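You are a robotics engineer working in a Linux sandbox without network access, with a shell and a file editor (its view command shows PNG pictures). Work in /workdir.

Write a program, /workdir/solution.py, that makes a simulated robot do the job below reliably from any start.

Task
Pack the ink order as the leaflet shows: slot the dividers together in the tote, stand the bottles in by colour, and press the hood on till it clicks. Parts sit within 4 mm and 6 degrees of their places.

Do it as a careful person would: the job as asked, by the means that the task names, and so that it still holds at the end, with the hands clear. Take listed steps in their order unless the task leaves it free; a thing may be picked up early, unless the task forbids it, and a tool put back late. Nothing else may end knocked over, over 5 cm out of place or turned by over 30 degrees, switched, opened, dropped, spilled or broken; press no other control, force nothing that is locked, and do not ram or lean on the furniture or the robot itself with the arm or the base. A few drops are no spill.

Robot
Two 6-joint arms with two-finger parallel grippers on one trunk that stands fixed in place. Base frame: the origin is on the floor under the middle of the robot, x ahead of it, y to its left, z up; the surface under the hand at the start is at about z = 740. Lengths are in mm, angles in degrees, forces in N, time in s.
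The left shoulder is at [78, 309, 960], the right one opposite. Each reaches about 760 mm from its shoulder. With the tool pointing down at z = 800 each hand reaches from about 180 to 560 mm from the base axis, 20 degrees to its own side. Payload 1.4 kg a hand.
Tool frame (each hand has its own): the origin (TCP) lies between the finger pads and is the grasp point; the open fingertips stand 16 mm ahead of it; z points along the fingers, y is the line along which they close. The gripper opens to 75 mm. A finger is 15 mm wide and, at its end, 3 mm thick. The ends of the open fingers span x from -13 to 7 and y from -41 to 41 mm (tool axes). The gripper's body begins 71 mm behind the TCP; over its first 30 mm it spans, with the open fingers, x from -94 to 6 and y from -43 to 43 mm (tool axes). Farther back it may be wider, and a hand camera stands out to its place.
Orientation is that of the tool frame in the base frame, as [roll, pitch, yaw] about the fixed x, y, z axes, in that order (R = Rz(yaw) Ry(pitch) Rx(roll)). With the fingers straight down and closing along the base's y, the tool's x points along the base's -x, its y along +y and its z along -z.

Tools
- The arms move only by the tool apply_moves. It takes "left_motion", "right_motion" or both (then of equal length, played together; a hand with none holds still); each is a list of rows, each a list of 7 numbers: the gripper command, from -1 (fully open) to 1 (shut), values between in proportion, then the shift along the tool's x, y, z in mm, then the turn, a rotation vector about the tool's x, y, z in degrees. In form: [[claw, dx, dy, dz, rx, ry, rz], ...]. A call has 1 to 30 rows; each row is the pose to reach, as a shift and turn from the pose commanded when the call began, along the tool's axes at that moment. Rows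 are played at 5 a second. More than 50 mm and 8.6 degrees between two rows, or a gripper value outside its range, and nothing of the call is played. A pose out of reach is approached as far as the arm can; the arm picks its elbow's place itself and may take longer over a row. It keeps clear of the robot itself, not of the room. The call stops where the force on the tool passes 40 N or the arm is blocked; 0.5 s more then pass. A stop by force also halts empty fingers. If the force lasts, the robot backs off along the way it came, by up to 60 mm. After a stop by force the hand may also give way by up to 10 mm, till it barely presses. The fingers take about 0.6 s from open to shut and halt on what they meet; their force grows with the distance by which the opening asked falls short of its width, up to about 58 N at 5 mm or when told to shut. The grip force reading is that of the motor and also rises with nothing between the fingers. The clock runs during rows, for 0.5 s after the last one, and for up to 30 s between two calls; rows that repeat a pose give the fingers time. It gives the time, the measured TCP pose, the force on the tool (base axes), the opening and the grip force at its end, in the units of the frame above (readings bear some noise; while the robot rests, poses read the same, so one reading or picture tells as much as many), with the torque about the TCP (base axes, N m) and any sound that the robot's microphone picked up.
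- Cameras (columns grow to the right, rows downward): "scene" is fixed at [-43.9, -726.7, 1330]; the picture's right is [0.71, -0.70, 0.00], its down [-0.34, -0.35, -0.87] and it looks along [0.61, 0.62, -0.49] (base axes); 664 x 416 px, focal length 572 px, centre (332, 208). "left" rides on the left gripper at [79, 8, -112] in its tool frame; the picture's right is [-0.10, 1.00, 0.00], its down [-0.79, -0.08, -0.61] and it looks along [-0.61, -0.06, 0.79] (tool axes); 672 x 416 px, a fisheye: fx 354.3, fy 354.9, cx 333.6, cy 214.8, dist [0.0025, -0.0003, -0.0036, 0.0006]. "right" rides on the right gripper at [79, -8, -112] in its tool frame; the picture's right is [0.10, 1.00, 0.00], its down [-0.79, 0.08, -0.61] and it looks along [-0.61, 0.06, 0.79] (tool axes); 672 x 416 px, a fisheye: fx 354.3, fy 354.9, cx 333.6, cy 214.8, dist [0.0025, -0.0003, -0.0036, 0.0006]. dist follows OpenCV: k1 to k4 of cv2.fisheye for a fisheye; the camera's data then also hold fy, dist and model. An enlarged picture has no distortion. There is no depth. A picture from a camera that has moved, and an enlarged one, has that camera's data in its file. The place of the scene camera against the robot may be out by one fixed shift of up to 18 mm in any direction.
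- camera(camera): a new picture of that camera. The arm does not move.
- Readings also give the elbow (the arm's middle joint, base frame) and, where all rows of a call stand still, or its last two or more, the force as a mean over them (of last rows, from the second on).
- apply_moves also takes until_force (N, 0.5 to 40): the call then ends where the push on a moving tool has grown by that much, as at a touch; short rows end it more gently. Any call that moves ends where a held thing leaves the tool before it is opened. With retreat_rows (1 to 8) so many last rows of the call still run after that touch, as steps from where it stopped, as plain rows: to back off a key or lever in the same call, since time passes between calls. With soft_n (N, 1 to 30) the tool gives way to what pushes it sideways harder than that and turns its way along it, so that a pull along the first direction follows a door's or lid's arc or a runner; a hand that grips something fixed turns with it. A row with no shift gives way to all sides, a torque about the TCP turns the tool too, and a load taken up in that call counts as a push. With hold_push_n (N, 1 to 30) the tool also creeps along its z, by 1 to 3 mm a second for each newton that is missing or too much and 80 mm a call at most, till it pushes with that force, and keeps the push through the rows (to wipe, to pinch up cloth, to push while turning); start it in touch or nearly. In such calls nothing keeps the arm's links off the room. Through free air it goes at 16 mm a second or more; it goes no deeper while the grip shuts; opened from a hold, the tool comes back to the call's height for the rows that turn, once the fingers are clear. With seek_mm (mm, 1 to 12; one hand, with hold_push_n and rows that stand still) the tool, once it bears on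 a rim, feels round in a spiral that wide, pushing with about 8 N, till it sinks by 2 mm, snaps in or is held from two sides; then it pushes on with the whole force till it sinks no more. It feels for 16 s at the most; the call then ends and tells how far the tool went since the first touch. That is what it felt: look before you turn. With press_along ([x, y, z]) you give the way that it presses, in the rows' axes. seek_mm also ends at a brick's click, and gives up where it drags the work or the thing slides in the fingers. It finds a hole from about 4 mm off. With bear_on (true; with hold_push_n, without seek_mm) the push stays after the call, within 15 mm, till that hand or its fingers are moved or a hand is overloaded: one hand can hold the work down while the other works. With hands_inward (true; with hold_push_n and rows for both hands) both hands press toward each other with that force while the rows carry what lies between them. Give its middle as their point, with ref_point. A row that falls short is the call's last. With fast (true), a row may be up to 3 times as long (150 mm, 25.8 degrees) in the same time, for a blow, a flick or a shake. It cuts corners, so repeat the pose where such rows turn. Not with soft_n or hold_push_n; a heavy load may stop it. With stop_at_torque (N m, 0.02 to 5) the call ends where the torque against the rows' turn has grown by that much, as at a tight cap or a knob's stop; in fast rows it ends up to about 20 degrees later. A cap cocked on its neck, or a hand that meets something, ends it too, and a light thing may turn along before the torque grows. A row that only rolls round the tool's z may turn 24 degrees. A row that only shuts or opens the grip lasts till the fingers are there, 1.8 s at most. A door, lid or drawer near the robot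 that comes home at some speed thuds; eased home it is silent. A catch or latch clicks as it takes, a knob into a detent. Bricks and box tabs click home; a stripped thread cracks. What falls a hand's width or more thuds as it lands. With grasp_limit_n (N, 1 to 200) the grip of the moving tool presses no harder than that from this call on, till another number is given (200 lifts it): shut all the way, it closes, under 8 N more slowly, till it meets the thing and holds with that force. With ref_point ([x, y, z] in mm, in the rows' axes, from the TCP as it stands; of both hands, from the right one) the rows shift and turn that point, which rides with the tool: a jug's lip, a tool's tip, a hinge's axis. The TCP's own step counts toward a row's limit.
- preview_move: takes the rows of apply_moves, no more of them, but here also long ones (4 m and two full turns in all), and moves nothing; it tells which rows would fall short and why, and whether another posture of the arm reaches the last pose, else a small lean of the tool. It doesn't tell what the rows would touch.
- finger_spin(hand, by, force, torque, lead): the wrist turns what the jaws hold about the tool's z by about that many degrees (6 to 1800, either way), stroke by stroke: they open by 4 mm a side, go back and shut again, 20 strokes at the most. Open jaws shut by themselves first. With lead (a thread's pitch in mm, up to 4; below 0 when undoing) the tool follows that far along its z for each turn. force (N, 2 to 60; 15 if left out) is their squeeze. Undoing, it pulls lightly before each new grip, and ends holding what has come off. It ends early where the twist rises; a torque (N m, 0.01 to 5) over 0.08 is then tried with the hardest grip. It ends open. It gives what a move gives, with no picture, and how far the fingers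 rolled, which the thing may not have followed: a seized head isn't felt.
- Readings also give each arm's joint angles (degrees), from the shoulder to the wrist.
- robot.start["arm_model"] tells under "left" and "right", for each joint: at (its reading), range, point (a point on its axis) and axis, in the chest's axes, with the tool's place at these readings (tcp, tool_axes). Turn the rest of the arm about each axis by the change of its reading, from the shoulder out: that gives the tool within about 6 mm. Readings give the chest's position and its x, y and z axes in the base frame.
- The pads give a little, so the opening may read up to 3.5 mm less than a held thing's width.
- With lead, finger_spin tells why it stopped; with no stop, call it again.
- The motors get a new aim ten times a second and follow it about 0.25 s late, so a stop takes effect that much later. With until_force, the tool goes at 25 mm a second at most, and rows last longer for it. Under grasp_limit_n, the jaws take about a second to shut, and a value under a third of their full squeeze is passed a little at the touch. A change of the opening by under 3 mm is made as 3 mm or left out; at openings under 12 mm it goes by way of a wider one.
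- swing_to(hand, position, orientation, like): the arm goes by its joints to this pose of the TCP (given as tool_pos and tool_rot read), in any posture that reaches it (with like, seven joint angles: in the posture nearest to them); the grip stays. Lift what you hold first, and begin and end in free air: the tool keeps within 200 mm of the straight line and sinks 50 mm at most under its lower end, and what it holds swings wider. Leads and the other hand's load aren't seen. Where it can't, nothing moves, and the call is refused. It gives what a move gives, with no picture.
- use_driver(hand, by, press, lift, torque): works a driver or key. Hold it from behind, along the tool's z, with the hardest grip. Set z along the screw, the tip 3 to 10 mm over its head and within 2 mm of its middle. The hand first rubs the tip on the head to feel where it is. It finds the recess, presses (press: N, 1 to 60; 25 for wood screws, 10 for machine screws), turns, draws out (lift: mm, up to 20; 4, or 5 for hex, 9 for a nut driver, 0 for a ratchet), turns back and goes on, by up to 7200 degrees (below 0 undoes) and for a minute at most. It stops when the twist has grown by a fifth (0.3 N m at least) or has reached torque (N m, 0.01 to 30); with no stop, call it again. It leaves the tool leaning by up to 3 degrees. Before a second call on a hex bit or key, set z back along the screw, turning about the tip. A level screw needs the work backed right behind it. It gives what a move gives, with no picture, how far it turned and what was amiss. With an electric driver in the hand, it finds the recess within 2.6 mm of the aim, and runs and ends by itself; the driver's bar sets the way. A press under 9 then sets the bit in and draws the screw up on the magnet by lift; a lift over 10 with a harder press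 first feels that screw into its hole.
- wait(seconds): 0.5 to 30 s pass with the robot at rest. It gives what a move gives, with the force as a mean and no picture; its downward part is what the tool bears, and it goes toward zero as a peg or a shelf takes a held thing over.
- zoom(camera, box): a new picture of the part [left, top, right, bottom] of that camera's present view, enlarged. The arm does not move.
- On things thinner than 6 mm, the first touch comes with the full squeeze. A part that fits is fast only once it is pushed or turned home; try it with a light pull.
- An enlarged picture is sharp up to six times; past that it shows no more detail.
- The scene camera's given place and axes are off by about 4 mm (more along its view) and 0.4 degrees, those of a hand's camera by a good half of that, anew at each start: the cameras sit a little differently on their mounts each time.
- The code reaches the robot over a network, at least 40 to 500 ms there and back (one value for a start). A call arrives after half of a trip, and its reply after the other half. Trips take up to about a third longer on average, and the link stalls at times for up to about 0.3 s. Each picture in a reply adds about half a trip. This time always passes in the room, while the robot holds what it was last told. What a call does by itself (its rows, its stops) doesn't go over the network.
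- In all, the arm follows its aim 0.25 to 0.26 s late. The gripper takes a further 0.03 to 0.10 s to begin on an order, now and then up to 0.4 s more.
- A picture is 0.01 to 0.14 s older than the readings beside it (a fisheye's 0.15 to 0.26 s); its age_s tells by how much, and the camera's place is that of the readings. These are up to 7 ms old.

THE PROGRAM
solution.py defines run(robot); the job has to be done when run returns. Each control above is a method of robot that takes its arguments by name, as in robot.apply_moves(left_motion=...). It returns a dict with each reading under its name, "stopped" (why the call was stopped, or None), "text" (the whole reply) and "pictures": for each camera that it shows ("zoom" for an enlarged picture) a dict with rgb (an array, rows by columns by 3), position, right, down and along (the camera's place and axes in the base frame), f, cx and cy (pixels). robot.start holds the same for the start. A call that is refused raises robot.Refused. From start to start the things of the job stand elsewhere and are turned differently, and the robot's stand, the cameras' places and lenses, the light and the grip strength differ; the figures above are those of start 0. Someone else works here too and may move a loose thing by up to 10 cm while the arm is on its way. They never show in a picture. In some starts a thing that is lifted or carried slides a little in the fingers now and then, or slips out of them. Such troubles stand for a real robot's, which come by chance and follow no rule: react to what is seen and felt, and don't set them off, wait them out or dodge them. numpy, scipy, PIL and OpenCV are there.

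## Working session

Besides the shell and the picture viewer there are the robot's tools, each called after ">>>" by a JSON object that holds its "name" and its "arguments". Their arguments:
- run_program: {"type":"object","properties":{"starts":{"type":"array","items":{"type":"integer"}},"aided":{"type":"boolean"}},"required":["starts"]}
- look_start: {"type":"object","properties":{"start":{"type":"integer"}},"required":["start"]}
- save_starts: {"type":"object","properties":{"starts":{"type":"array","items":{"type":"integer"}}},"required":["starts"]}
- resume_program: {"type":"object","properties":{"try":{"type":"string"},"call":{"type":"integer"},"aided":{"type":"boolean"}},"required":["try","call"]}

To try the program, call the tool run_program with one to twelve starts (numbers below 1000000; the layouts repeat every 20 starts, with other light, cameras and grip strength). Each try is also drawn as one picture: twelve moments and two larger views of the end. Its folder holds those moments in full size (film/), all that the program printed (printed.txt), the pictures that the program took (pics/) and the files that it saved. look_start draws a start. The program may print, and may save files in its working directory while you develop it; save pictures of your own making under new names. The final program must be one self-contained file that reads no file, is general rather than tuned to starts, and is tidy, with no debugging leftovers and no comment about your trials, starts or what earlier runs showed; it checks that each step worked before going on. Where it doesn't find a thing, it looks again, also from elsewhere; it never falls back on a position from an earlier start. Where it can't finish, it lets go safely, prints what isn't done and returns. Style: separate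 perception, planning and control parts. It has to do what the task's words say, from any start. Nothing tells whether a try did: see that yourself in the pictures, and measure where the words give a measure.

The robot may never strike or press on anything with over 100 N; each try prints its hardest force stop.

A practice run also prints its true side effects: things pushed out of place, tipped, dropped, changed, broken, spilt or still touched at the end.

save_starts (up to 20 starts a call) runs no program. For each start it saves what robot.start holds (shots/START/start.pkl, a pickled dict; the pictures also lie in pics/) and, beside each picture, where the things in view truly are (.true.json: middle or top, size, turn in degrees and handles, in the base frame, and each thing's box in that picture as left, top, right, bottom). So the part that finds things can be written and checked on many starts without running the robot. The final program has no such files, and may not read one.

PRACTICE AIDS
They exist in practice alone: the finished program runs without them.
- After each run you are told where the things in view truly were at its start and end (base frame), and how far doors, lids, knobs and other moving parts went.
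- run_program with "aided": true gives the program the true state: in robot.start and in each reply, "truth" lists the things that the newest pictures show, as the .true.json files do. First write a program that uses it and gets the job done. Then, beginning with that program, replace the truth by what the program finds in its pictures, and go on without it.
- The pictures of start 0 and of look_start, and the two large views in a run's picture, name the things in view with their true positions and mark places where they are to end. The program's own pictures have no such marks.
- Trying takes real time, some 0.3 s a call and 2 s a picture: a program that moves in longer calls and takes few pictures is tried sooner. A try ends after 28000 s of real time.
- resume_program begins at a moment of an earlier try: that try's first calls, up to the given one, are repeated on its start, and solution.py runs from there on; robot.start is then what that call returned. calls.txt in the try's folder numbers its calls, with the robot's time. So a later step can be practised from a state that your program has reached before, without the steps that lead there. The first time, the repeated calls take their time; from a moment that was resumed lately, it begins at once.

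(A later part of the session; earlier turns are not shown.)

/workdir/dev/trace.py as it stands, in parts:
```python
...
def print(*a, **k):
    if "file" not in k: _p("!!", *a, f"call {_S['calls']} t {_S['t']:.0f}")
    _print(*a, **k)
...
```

```bash
cd /workdir; python - <<'E'
import re
L=open('runs/036_start204/log.txt').read().splitlines()
n=0
for i,l in enumerate(L):
    m=re.search(r'lag\[([^\]]*)\]',l)
    if m and max(abs(float(x)) for x in m.group(1).split())>4 and n<14: print(i,l[:260]);n+=1
E
grep -n "!!" runs/036_start204/log.txt
```

```text
1124     play right c312 t552 n10 dq[1.49 6.75 8.16 -14.98 0.27 1.87] lag[0.21 5.72 3.10 -8.32 0.27 0.46] b131 z92.1 F[0 -1 1] w39.8  right hand out of reach, approached as far as the arm can: row 7 (row 7: the arm would meet the robot's body; short by 8.0 mm and 0
1127     play right c314 t553 n10 dq[0.02 -0.02 0.02 -0.00 -0.00 0.02] lag[0.40 5.91 2.64 -7.26 0.78 0.06] b131 z92.1 F[-1 0 0] w39.8  right hand out of reach, approached as far as the arm can: row 1 (row 1: the arm would meet the robot's body; short by 5.0 mm and 
1131     play right c316 t554 n10 dq[0.01 0.07 -0.07 0.10 -0.01 -0.01] lag[0.40 5.82 2.70 -7.34 0.79 0.09] b131 z92.1 F[0 0 0] w39.8  right hand out of reach, approached as far as the arm can: row 1 (row 1: the arm would meet the robot's body; short by 6.0 mm and 1
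1136     play right c318 t556 n9 dq[0.00 0.02 0.01 -0.03 0.00 0.00] lag[0.30 17.43 5.92 -22.98 0.02 0.49] b131 z92.0 F[-0 -0 0] w39.8  right hand out of reach, approached as far as the arm can: row 1 (row 1: the arm would meet the robot's body; short by 11.0 mm and
1139     play right c320 t556 n27 dq[0.00 0.02 0.01 -0.03 0.00 0.00] lag[0.78 14.03 7.78 -20.82 0.95 1.01] b131 z91.9 F[-1 -0 0] w39.8  right hand out of reach, approached as far as the arm can: row 1 (row 1: the arm would meet the robot's body; short by 7.0 mm and
1143     play right c322 t558 n27 dq[0.02 0.00 0.03 -0.03 -0.00 0.02] lag[0.75 13.99 7.74 -20.74 0.95 0.98] b131 z91.8 F[0 0 1] w39.8  right hand out of reach, approached as far as the arm can: row 1 (row 1: the arm would meet the robot's body; short by 6.0 mm and 
1147     play right c324 t559 n27 dq[0.00 0.00 0.00 0.00 0.00 0.00] lag[0.77 14.03 7.76 -20.80 0.95 1.00] b131 z91.8 F[-1 -1 1] w39.8  right hand out of reach, approached as far as the arm can: row 1 (row 1: the arm would meet the robot's body; short by 6.0 mm and 
2695     play left c799 t1389 n5 dq[0.04 0.22 -0.13 0.11 -0.12 -0.06] lag[-0.05 4.13 2.65 4.30 0.21 -0.13] b49 z130.1 F[-1 -0 10] w0.0 
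2699     play left c801 t1392 n5 dq[0.07 -0.04 0.58 -0.44 0.04 0.06] lag[-0.13 5.72 3.29 5.94 0.20 -0.19] b49 z127.7 F[-0 0 16] w0.0  heard: snap
694:!! Setback with the black bottles: the black bottle slipped out of the fingers. call 203 t 356
1155:!! Setback with the black bottles: the fingers did not close on the black bottle. call 327 t 562
2711:!! The order is packed. call 807 t 1410
2712:!! calls 807 t 1410.5 cpu 343 call 807 t 1410
```

```bash
cd /workdir; sed -n '690,745p;1095,1200p' runs/036_start204/log.txt | grep -v "fit rack\|fit tote" | cut -c1-250
```

```text
  steer True left[0.0 1.0 -1.8 0.0 -0.2 0.1]
    play right c202 t354 n2 dq[-0.10 0.09 0.01 0.00 -0.16 -0.08] lag[0.01 0.46 0.33 -0.49 0.09 0.10] b133 z88.6 F[-0 1 1] w25.1 
== take_bottle done: black bottle in tote frame [-177.2 -301.9 -5.4 -0.0 -0.0 -10.6] base [363.5 -356.3 734.6]
!! Setback with the black bottles: the black bottle slipped out of the fingers. call 203 t 356
== let_go call 203 t 356
== survey_bottles call 204 t 357
    play right c206 t361 n17 dq[4.53 28.60 -54.29 49.26 -1.04 -5.34] lag[0.18 0.48 -0.42 0.17 -0.08 -0.51] b66 z259.4 F[-2 -0 -1] w0.0 
    look right pic97 f301
  bottles bla[600 -302] blu[355 -157] blu[392 -481] bla[524 -382] bla[407 -272] red[530 -308] blu[505 -225] red[481 -465] blu[720 -440] red[599 -226] red[619 -422] 11
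    play right c208 t367 n10 dq[1.74 18.74 -22.20 -4.94 0.26 1.51] lag[0.17 0.43 -0.16 -0.65 0.33 0.20] b43 z245.6 F[-2 -0 -0] w0.0 
    look right pic98 f301
  bottles blu[355 -157] blu[392 -481] blu[504 -225] bla[597 -302] red[529 -307] blu[719 -439] red[617 -421] red[480 -462] red[597 -226] bla[523 -380] bla[407 -271] 11
    play right c210 t372 n14 dq[-17.99 -8.35 8.24 7.81 -12.56 -41.98] lag[-0.26 -0.84 0.21 0.71 -0.49 -0.39] b52 z258.8 F[2 -1 1] w0.0 
    look right pic99 f301
    play right c302 t530 n5 dq[0.01 0.04 -0.09 0.20 -1.01 -3.10] lag[-0.03 -0.31 0.01 -0.55 -0.52 -0.27] b55 z111.8 F[-0 0 -2] w24.8 
   step want[-0.00 -0.00 -0.00 -0.00 -1.06 -2.82] got[0.01 0.04 -0.09 0.20 -1.01 -3.10]
    look right pic141 f301
      fit bottle s0.64 n48 d[-1.0 -0.9 0.0 0.3 0.5 0.0] 0.0s
      fit bottle s0.66 n48 d[-0.7 -1.3 4.9 0.0 0.5 0.0] 0.0s
      fit bottle s0.15 n46 d[-0.5 -0.8 0.8 -0.0 0.3 0.0] 0.0s
  gate[0 0 0] land[-0.4 0.1 6.7 0.0 1.1 2.1]
    play right c304 t532 n3 dq[0.02 0.31 0.37 -0.08 -0.00 0.04] lag[-0.04 0.93 -0.45 -0.27 -0.19 -0.18] b55 z107.0 F[0 0 -1] w24.8 
   step want[0.00 0.86 0.00 0.00 0.00 0.00] got[0.02 0.31 0.37 -0.08 -0.00 0.04]
    look right pic142 f301
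      fit bottle s0.67 n43 d[0.4 -0.9 0.2 0.2 -0.2 -0.0] 0.1s
      fit bottle s0.68 n42 d[0.3 -0.7 5.1 0.3 -0.1 -0.0] 0.1s
      fit bottle s0.13 n35 d[-0.1 2.6 2.4 0.3 0.1 -0.0] 0.1s
  gate[0 0 0] land[-0.3 1.3 2.5 0.3 0.5 2.1]
  enter True
    play right c306 t535 n2 dq[0.04 0.05 -0.08 0.10 0.07 0.01] lag[-0.08 0.87 -0.38 -0.36 -0.26 -0.19] b55 z107.2 F[-0 0 -0] w39.8 
    play right c307 t537 n6 dq[-0.06 -1.87 -6.58 8.37 -0.07 -0.03] lag[0.04 -0.76 -1.21 0.65 -0.12 -0.11] b48 z150.2 F[-1 0 -1] w39.8 
    look right pic143 f301
  stands bla 0 [0 -25] [-0.3 0.8 0.4]
 plan none
 plan plan_raising black bottle right g-7 lean75 cost45 from[344 -369] to[360 196 740] tilt0
== take_bottle black bottle call 308 t 537
    play right c310 t550 n49 dq[-75.09 -52.70 74.17 3.17 2.18 123.17] lag[-0.24 -0.53 0.39 0.24 0.31 0.56] b123 z145.0 F[-0 -1 0] w39.8 
    look right pic144 f301
  steer True left[1.9 -7.2 9.8 0.4 -0.3 0.4]
    play right c312 t552 n10 dq[1.49 6.75 8.16 -14.98 0.27 1.87] lag[0.21 5.72 3.10 -8.32 0.27 0.46] b131 z92.1 F[0 -1 1] w39.8  right hand out of reach, approached as far as the arm can: row 7 (row 7: the arm would meet the robot's body; short by 8.
    look right pic145 f301
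    play right c314 t553 n10 dq[0.02 -0.02 0.02 -0.00 -0.00 0.02] lag[0.40 5.91 2.64 -7.26 0.78 0.06] b131 z92.1 F[-1 0 0] w39.8  right hand out of reach, approached as far as the arm can: row 1 (row 1: the arm would meet the robot's body; short by 5
   step want[0.23 5.35 2.50 -6.94 0.51 -0.00] got[0.02 -0.02 0.02 -0.00 -0.00 0.02]
    look right pic146 f301
    play right c316 t554 n10 dq[0.01 0.07 -0.07 0.10 -0.01 -0.01] lag[0.40 5.82 2.70 -7.34 0.79 0.09] b131 z92.1 F[0 0 0] w39.8  right hand out of reach, approached as far as the arm can: row 1 (row 1: the arm would meet the robot's body; short by 6.
   step want[0.22 5.34 2.47 -6.92 0.51 -0.00] got[0.01 0.07 -0.07 0.10 -0.01 -0.01]
    look right pic147 f301
  steer False left[-7.8 -1.0 30.5 0.0 -0.0 -0.0]
    play right c318 t556 n9 dq[0.00 0.02 0.01 -0.03 0.00 0.00] lag[0.30 17.43 5.92 -22.98 0.02 0.49] b131 z92.0 F[-0 -0 0] w39.8  right hand out of reach, approached as far as the arm can: row 1 (row 1: the arm would meet the robot's body; short by 1
    look right pic148 f301
    play right c320 t556 n27 dq[0.00 0.02 0.01 -0.03 0.00 0.00] lag[0.78 14.03 7.78 -20.82 0.95 1.01] b131 z91.9 F[-1 -0 0] w39.8  right hand out of reach, approached as far as the arm can: row 1 (row 1: the arm would meet the robot's body; short by 
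   step want[0.59 13.50 7.63 -20.53 0.68 0.52] got[0.00 0.02 0.01 -0.03 0.00 0.00]
    look right pic149 f301
    play right c322 t558 n27 dq[0.02 0.00 0.03 -0.03 -0.00 0.02] lag[0.75 13.99 7.74 -20.74 0.95 0.98] b131 z91.8 F[0 0 1] w39.8  right hand out of reach, approached as far as the arm can: row 1 (row 1: the arm would meet the robot's body; short by 6
   step want[0.58 13.44 7.61 -20.45 0.68 0.51] got[0.02 0.00 0.03 -0.03 -0.00 0.02]
    look right pic150 f301
    play right c324 t559 n27 dq[0.00 0.00 0.00 0.00 0.00 0.00] lag[0.77 14.03 7.76 -20.80 0.95 1.00] b131 z91.8 F[-1 -1 1] w39.8  right hand out of reach, approached as far as the arm can: row 1 (row 1: the arm would meet the robot's body; short by 6
   step want[0.57 13.48 7.60 -20.47 0.68 0.51] got[0.00 0.00 0.00 0.00 0.00 0.00]
    look right pic151 f301
  steer False left[-18.2 -0.9 68.8 0.0 -0.0 -0.0]
    play right c326 t560 n2 dq[-0.05 0.11 0.01 -0.01 -0.01 -0.08] lag[0.05 -0.11 -0.01 0.01 0.01 0.08] b131 z91.4 F[0 -0 1] w0.0 
    play right c327 t562 n2 dq[0.07 0.09 0.03 -0.02 0.09 0.06] lag[-0.02 -0.20 -0.03 0.03 -0.08 0.02] b131 z90.8 F[0 0 1] w37.9 
!! Setback with the black bottles: the fingers did not close on the black bottle. call 327 t 562
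    play right c328 t564 n8 dq[0.31 -9.13 -8.46 17.87 0.15 0.64] lag[-0.33 -0.53 -0.91 0.14 -0.16 -0.57] b122 z152.1 F[-1 -0 -0] w37.9 
== let_go call 328 t 564
== survey_bottles call 328 t 564
    play right c331 t575 n46 dq[44.13 24.89 -56.29 17.93 11.94 -102.34] lag[0.30 0.36 -0.23 0.06 0.26 -0.46] b66 z260.8 F[-3 0 -1] w37.9 
    look right pic152 f301
  bottles blu[728 -437] red[624 -421] blu[393 -481] blu[356 -156] blu[506 -225] red[531 -307] red[481 -465] red[600 -226] 11
    play right c333 t581 n10 dq[2.00 19.02 -22.13 -3.93 0.54 1.46] lag[0.35 0.27 -0.03 -0.82 0.34 0.58] b44 z245.7 F[-3 0 -1] w37.9 
    look right pic153 f301
  bottles blu[393 -481] blu[356 -156] blu[505 -225] red[530 -307] red[598 -226] blu[720 -439] red[481 -463] red[618 -421] 11
    play right c335 t586 n14 dq[-17.64 -8.75 8.58 7.79 -12.94 -41.07] lag[-0.22 -0.99 0.57 0.02 -0.57 -0.43] b53 z260.0 F[0 -0 1] w37.9 
    look right pic154 f301
```

View /workdir/runs/036_start204/film.png

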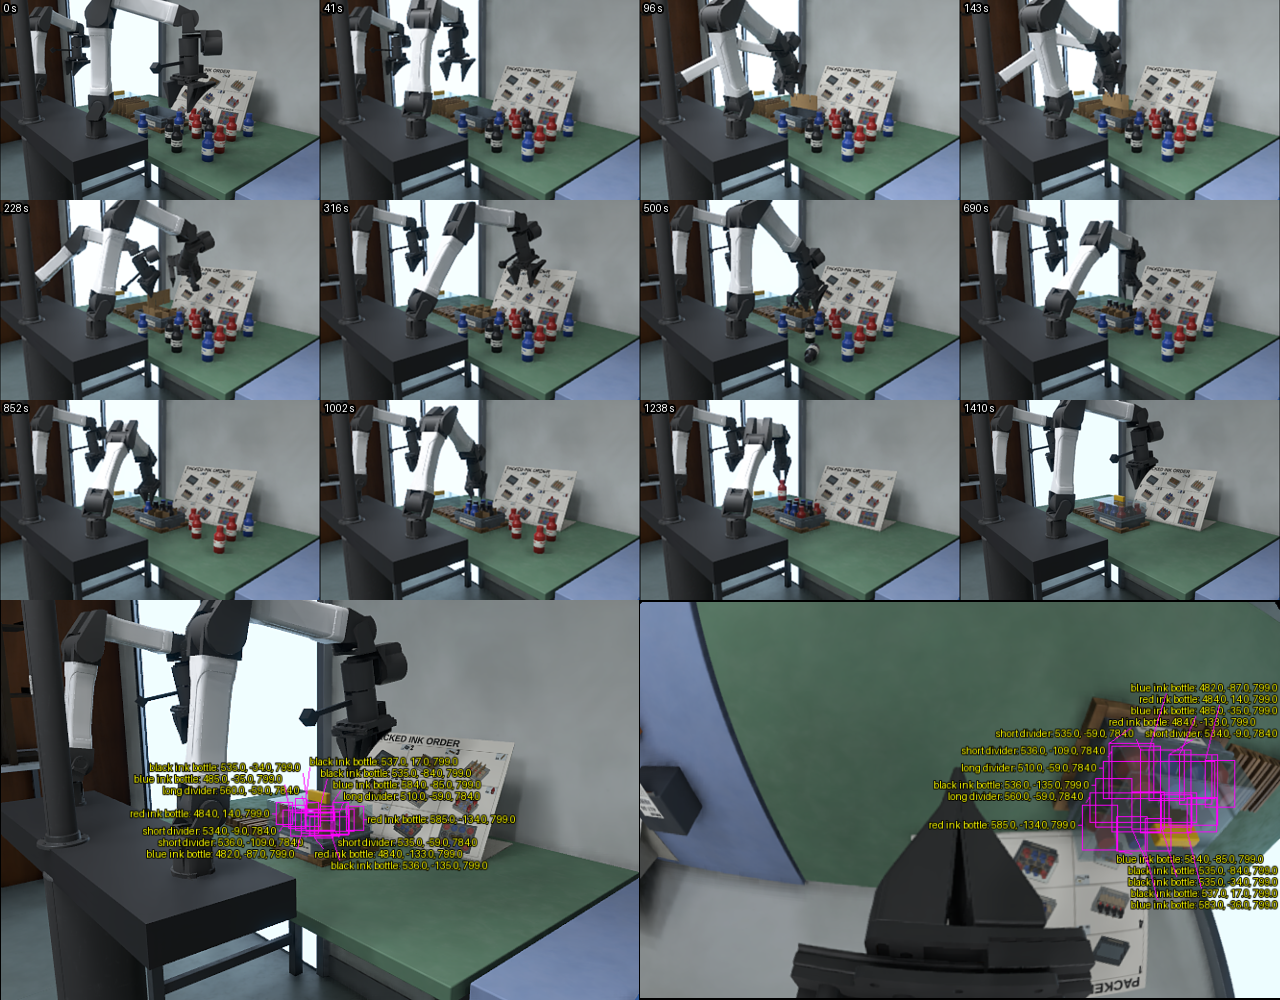

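```bash
cd /workdir && cat mk.sh && wc -l src/*.py && cat src/60_control.py
```

```text
#!/bin/bash
# mk.sh [extra dev files]: build solution.py
cd /workdir && cat src/[0-9]*.py "$@" > solution.py && python -c "import ast;ast.parse(open('solution.py').read())" && wc -l solution.py
   263 src/10_geometry.py
   154 src/20_models.py
    63 src/25_kinematics.py
   292 src/30_vision.py
   370 src/40_scene.py
   388 src/50_planning.py
   218 src/60_control.py
   589 src/70_job.py
  2337 total


# =============================================================================
# Control: one hand, on joints that are soft, stick and have play.
# =============================================================================

JOINT_SCATTER = np.array([0.12, 0.3, 0.5, 0.2, 0.12, 0.15])     # of the places where the joints stop
STIFFNESS = np.radians([80, 80, 80, 12, 12, 12]) * 1000         # in N mm a degree
MOST_BEND = 16.0        # of the three parallel joints together; with much more the arm counts as blocked
SWIVEL_PLAY = 0.3
SHOULDER = np.eye(6)[1]
WIDE_VIEW = [70, 0, 600, 60]


class Slipped(Failure):
    def __init__(self, thing):
        super().__init__(f"the {thing.name} slipped out of the fingers")
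        self.thing = thing


class Trail:
    """Learns how far each joint stops from its aim: a sag, and a dead band against its motion."""

    def __init__(self):
        self.state = np.c_[np.zeros(6), [0.25, 0.85, 0.45, 0.5, 0.42, 0.45]]
        self.doubt = np.array([np.diag([0.1, 0.1]) ** 2] * 6)

    def lead(self, directions):
        return self.state[:, 0] + directions * self.state[:, 1]

    def unsettle(self, by):
        self.doubt[:, 0, 0] += np.square(by)

    def learn(self, lag, directions):
        self.unsettle(0.04)
        for joint in np.flatnonzero(directions):
            slope, doubt = np.array([1, directions[joint]]), self.doubt[joint]
            gain = doubt @ slope / (slope @ doubt @ slope + JOINT_SCATTER[joint] ** 2)
            self.state[joint] += gain * np.clip(lag[joint] - slope @ self.state[joint], -1, 1)
            doubt -= np.outer(gain, slope @ doubt)


class Hand:
    def __init__(self, robot, side, calibration):
        self.robot, self.side, self.calibration = robot, side, calibration
        self.linkage = calibration.linkages[side]
        self._take(robot.start)
        self.aim, self.aim_known = self.read, True
        self.mount = self.stated_mount = inverse(self.read) @ View(robot.start["pictures"][side]).camera
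        self.trail = Trail()
        self.play = 0.0                 # where the first joint stands in its play
        self.stuck = np.zeros(6)        # the ways that joints failed to go at the last step
        self.claw, self.load, self.partner = -1.0, None, None
        self.gripped = None             # the load's pose in the hand as the fingers closed
        self.heard = ""

    @property
    def frame(self):
        return self.tool_at(self.joints)

    @property
    def camera(self):
        return self.frame @ self.mount

    def tool_at(self, joints):
        return self.calibration.tool(self.side, joints)

    def joints_for(self, tools):
        return self.calibration.joints(self.side, tools)

    def _take(self, reply):
        angles = Rotation.from_euler("xyz", reply[f"{self.side}_tool_rot"], degrees=True)
        self.read = pose(reply[f"{self.side}_tool_pos"], angles.as_matrix())
        self.joints = self.linkage.solve(self.read)[0]
        self.opening = float(reply[f"{self.side}_grip_width"])
        self.force = np.array(reply[f"{self.side}_wrist_force"], float)
        self.reply = reply

    def _call(self, control, **arguments):
        try:
            reply = control(**arguments)
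        except self.robot.Refused as refusal:
            raise Failure(f"the robot refused a call: {refusal}") from refusal
        self.heard += "".join(line for line in reply["text"].splitlines() if line.startswith("heard"))
        return reply

    def look(self, points=None):
        """A picture of the whole view below the fingers, or an enlarged one of some points."""
        box = WIDE_VIEW if points is None else self._box(points)
        return View(self._call(self.robot.zoom, camera=self.side, box=box)["pictures"]["zoom"])

    def _box(self, points):
        lens = View(self.robot.start["pictures"][self.side])
        seen = apply(inverse(self.camera), points)
        flat = seen[:, :2] / np.maximum(seen[:, 2:], 1)
        middle, half = (flat.min(0) + flat.max(0)) / 2, np.ptp(flat, axis=0).max() / 2 + 0.03
        left, right = lens.project([[middle[0] + s * half, middle[1], 1] for s in (-1, 1)])
        row = (left[1] + right[1]) / 2
        if half > 0.9 or row < 10 or left[0] < 0 or right[0] > lens.size[0]:
            return WIDE_VIEW
        return [int(left[0]), int(row) - 10, int(right[0]), int(row) + 10]

    def _play(self, aims):
        """Send the joints' aims, a row each.  Tells why the call stopped, if it did."""
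        poses = [self.linkage.forward(aim)[0] for aim in aims]
        before, rows = self.joints, []
        for target in poses:
            start = rows[-1] if rows else self.aim
            change = offset(start, target)
            count = int(max(np.linalg.norm(change[:3]) / 45, np.linalg.norm(change[3:]) / 8)) + 1
            rows += [nudge(start, change * (k + 1) / count) for k in range(count)]
        stopped = None
        while rows and not stopped:
            batch, rows = rows[:30], rows[30:]
            motion = [[self.claw, *map(float, offset(self.aim, row))] for row in batch]
            reply = self._call(self.robot.apply_moves, **{f"{self.side}_motion": motion})
            for hand in (self, self.partner):
                hand._take(reply)
            stopped, self.aim = reply["stopped"], batch[-1]
            for hand in (self, self.partner) if stopped else [self] if "out of reach" in reply["text"] else ():
                hand.aim, hand.aim_known = hand.read, False
        swivel, self.stuck = self.joints[0] - before[0], np.zeros(6)
        self.play = np.clip(self.play + swivel, -SWIVEL_PLAY / 2, SWIVEL_PLAY / 2)
        for hand in (self, self.partner):
            hand.check_load()
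        return stopped

    def check_load(self):
        if self.load is not None and self.opening < self.load.width / 3:
            lost, self.load = self.load, None
            lost.move_to(lost.frame)
            raise Slipped(lost)

    def _learn(self, directions):
        if self.aim_known:
            self.trail.learn(self.linkage.solve(self.aim)[0] - self.joints, directions)

    def follow(self, path, touching=False):
        """Go through these joint angles, with each aim led by the joint's dead band."""
        aims, last, directions = [], self.joints, np.zeros(6)
        for joints in path:
            directions = np.clip(directions + (joints - last) / 0.15, -1, 1)
            aims.append(joints + self.trail.lead(directions))
            last = joints
        stopped = self._play(aims + aims[-1:])
        if not touching:
            self._learn(np.trunc(directions))
        return stopped

    def step(self, change, touching=False):
        """Turn some joints a little, and leave the others stuck where they are."""
        before, directions = self.joints, np.sign(change)
        lead, lag = self.trail.lead(directions), self.linkage.solve(self.aim)[0] - before
        farther = directions * np.maximum(directions * lead, directions * lag)
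        start = before + np.where(self.stuck * directions > 0, farther, lead)
        start[0] += (directions[0] * SWIVEL_PLAY / 2 - self.play) * abs(directions[0])
        count = int(np.abs(change).max() / 0.8) + 1
        self._play([start + change * min(k, count) / count for k in range(1, count + 2)])
        moved = directions * (self.joints - before)
        self.stuck = directions * (moved < 0.4 * np.abs(change))
        if not touching:
            self._learn(directions * (moved > 0.2))

    def creep(self, miss, touching=False):
        """Make miss(joints), a vector of errors in units of their tolerances, smaller.

        Every joint that moves adds some error, so only those move that are worth it.
        Tells whether any did.
        """
        now, slopes = miss(self.joints), slopes_of(lambda change: miss(self.joints + change), 6)
        scatter = np.sum(slopes ** 2, 0) * JOINT_SCATTER ** 2
        best = (np.inf, np.zeros(6))
        for chosen in itertools.product((0, 1), repeat=6):
            used = slopes * chosen
            change = -np.linalg.solve(used.T @ used + 0.01 * np.eye(6), used.T @ now)
            cost = np.sum((used @ change + now) ** 2) + scatter @ chosen + 0.01 * change @ change
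            if cost < best[0] and self.linkage.room(self.joints + change) > -3:
                best = (cost, change)
        if best[1].any():
            self.step(best[1], touching)
        return best[1].any()

    def give(self, joints):
        """How far the joints give for each newton with which the fingertips bear down in a posture."""
        levers = -slopes_of(lambda change: apply(self.tool_at(joints + change), FINGERTIP), 6)[2]
        return np.degrees(levers) / STIFFNESS

    def strength(self, joints):
        """The most force with which they can."""
        return MOST_BEND / abs(self.give(joints)[1:4].sum())

    def push(self, joints, force):
        """Bear down with the fingertips in a posture, by aiming each joint beyond it as far as that takes."""
        bend = min(force, self.strength(joints)) * self.give(joints)
        start, end = self.linkage.solve(self.aim)[0], joints + bend + self.trail.lead(np.clip(bend, -1, 1))
        count = int(np.abs(end - start).max() / 0.8) + 1
        return self._play([start + (end - start) * min(k, count) / count for k in range(1, count + 4)])

    def lowered(self, joints, rider, height):
        """The joints after the shoulder alone has brought a frame that rides on the tool to a height."""
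        here, there = ((self.tool_at(joints + angle * SHOULDER) @ rider)[2, 3] for angle in (0, 1))
        return joints + SHOULDER * (height - here) / (there - here)

    def set_opening(self, opening):
        self.claw = 1 - 2 * opening / FULL_OPENING
        self._play([self.linkage.solve(self.aim)[0]] * 2)

    def reset_aim(self):
        """After a stop the commanded pose is not known; in free air, command one outright."""
        if not self.aim_known:
            aim, angles = self.read, Rotation.from_matrix(self.read[:3, :3]).as_euler("xyz", degrees=True)
            try:
                self._take(self._call(
                    self.robot.swing_to, hand=self.side, position=aim[:3, 3].tolist(), orientation=angles.tolist(),
                    like=list(map(float, self.reply[f"{self.side}_joint angles"]))))
            except Failure:
                return
            self.aim, self.aim_known = aim, not self.reply["stopped"]
```

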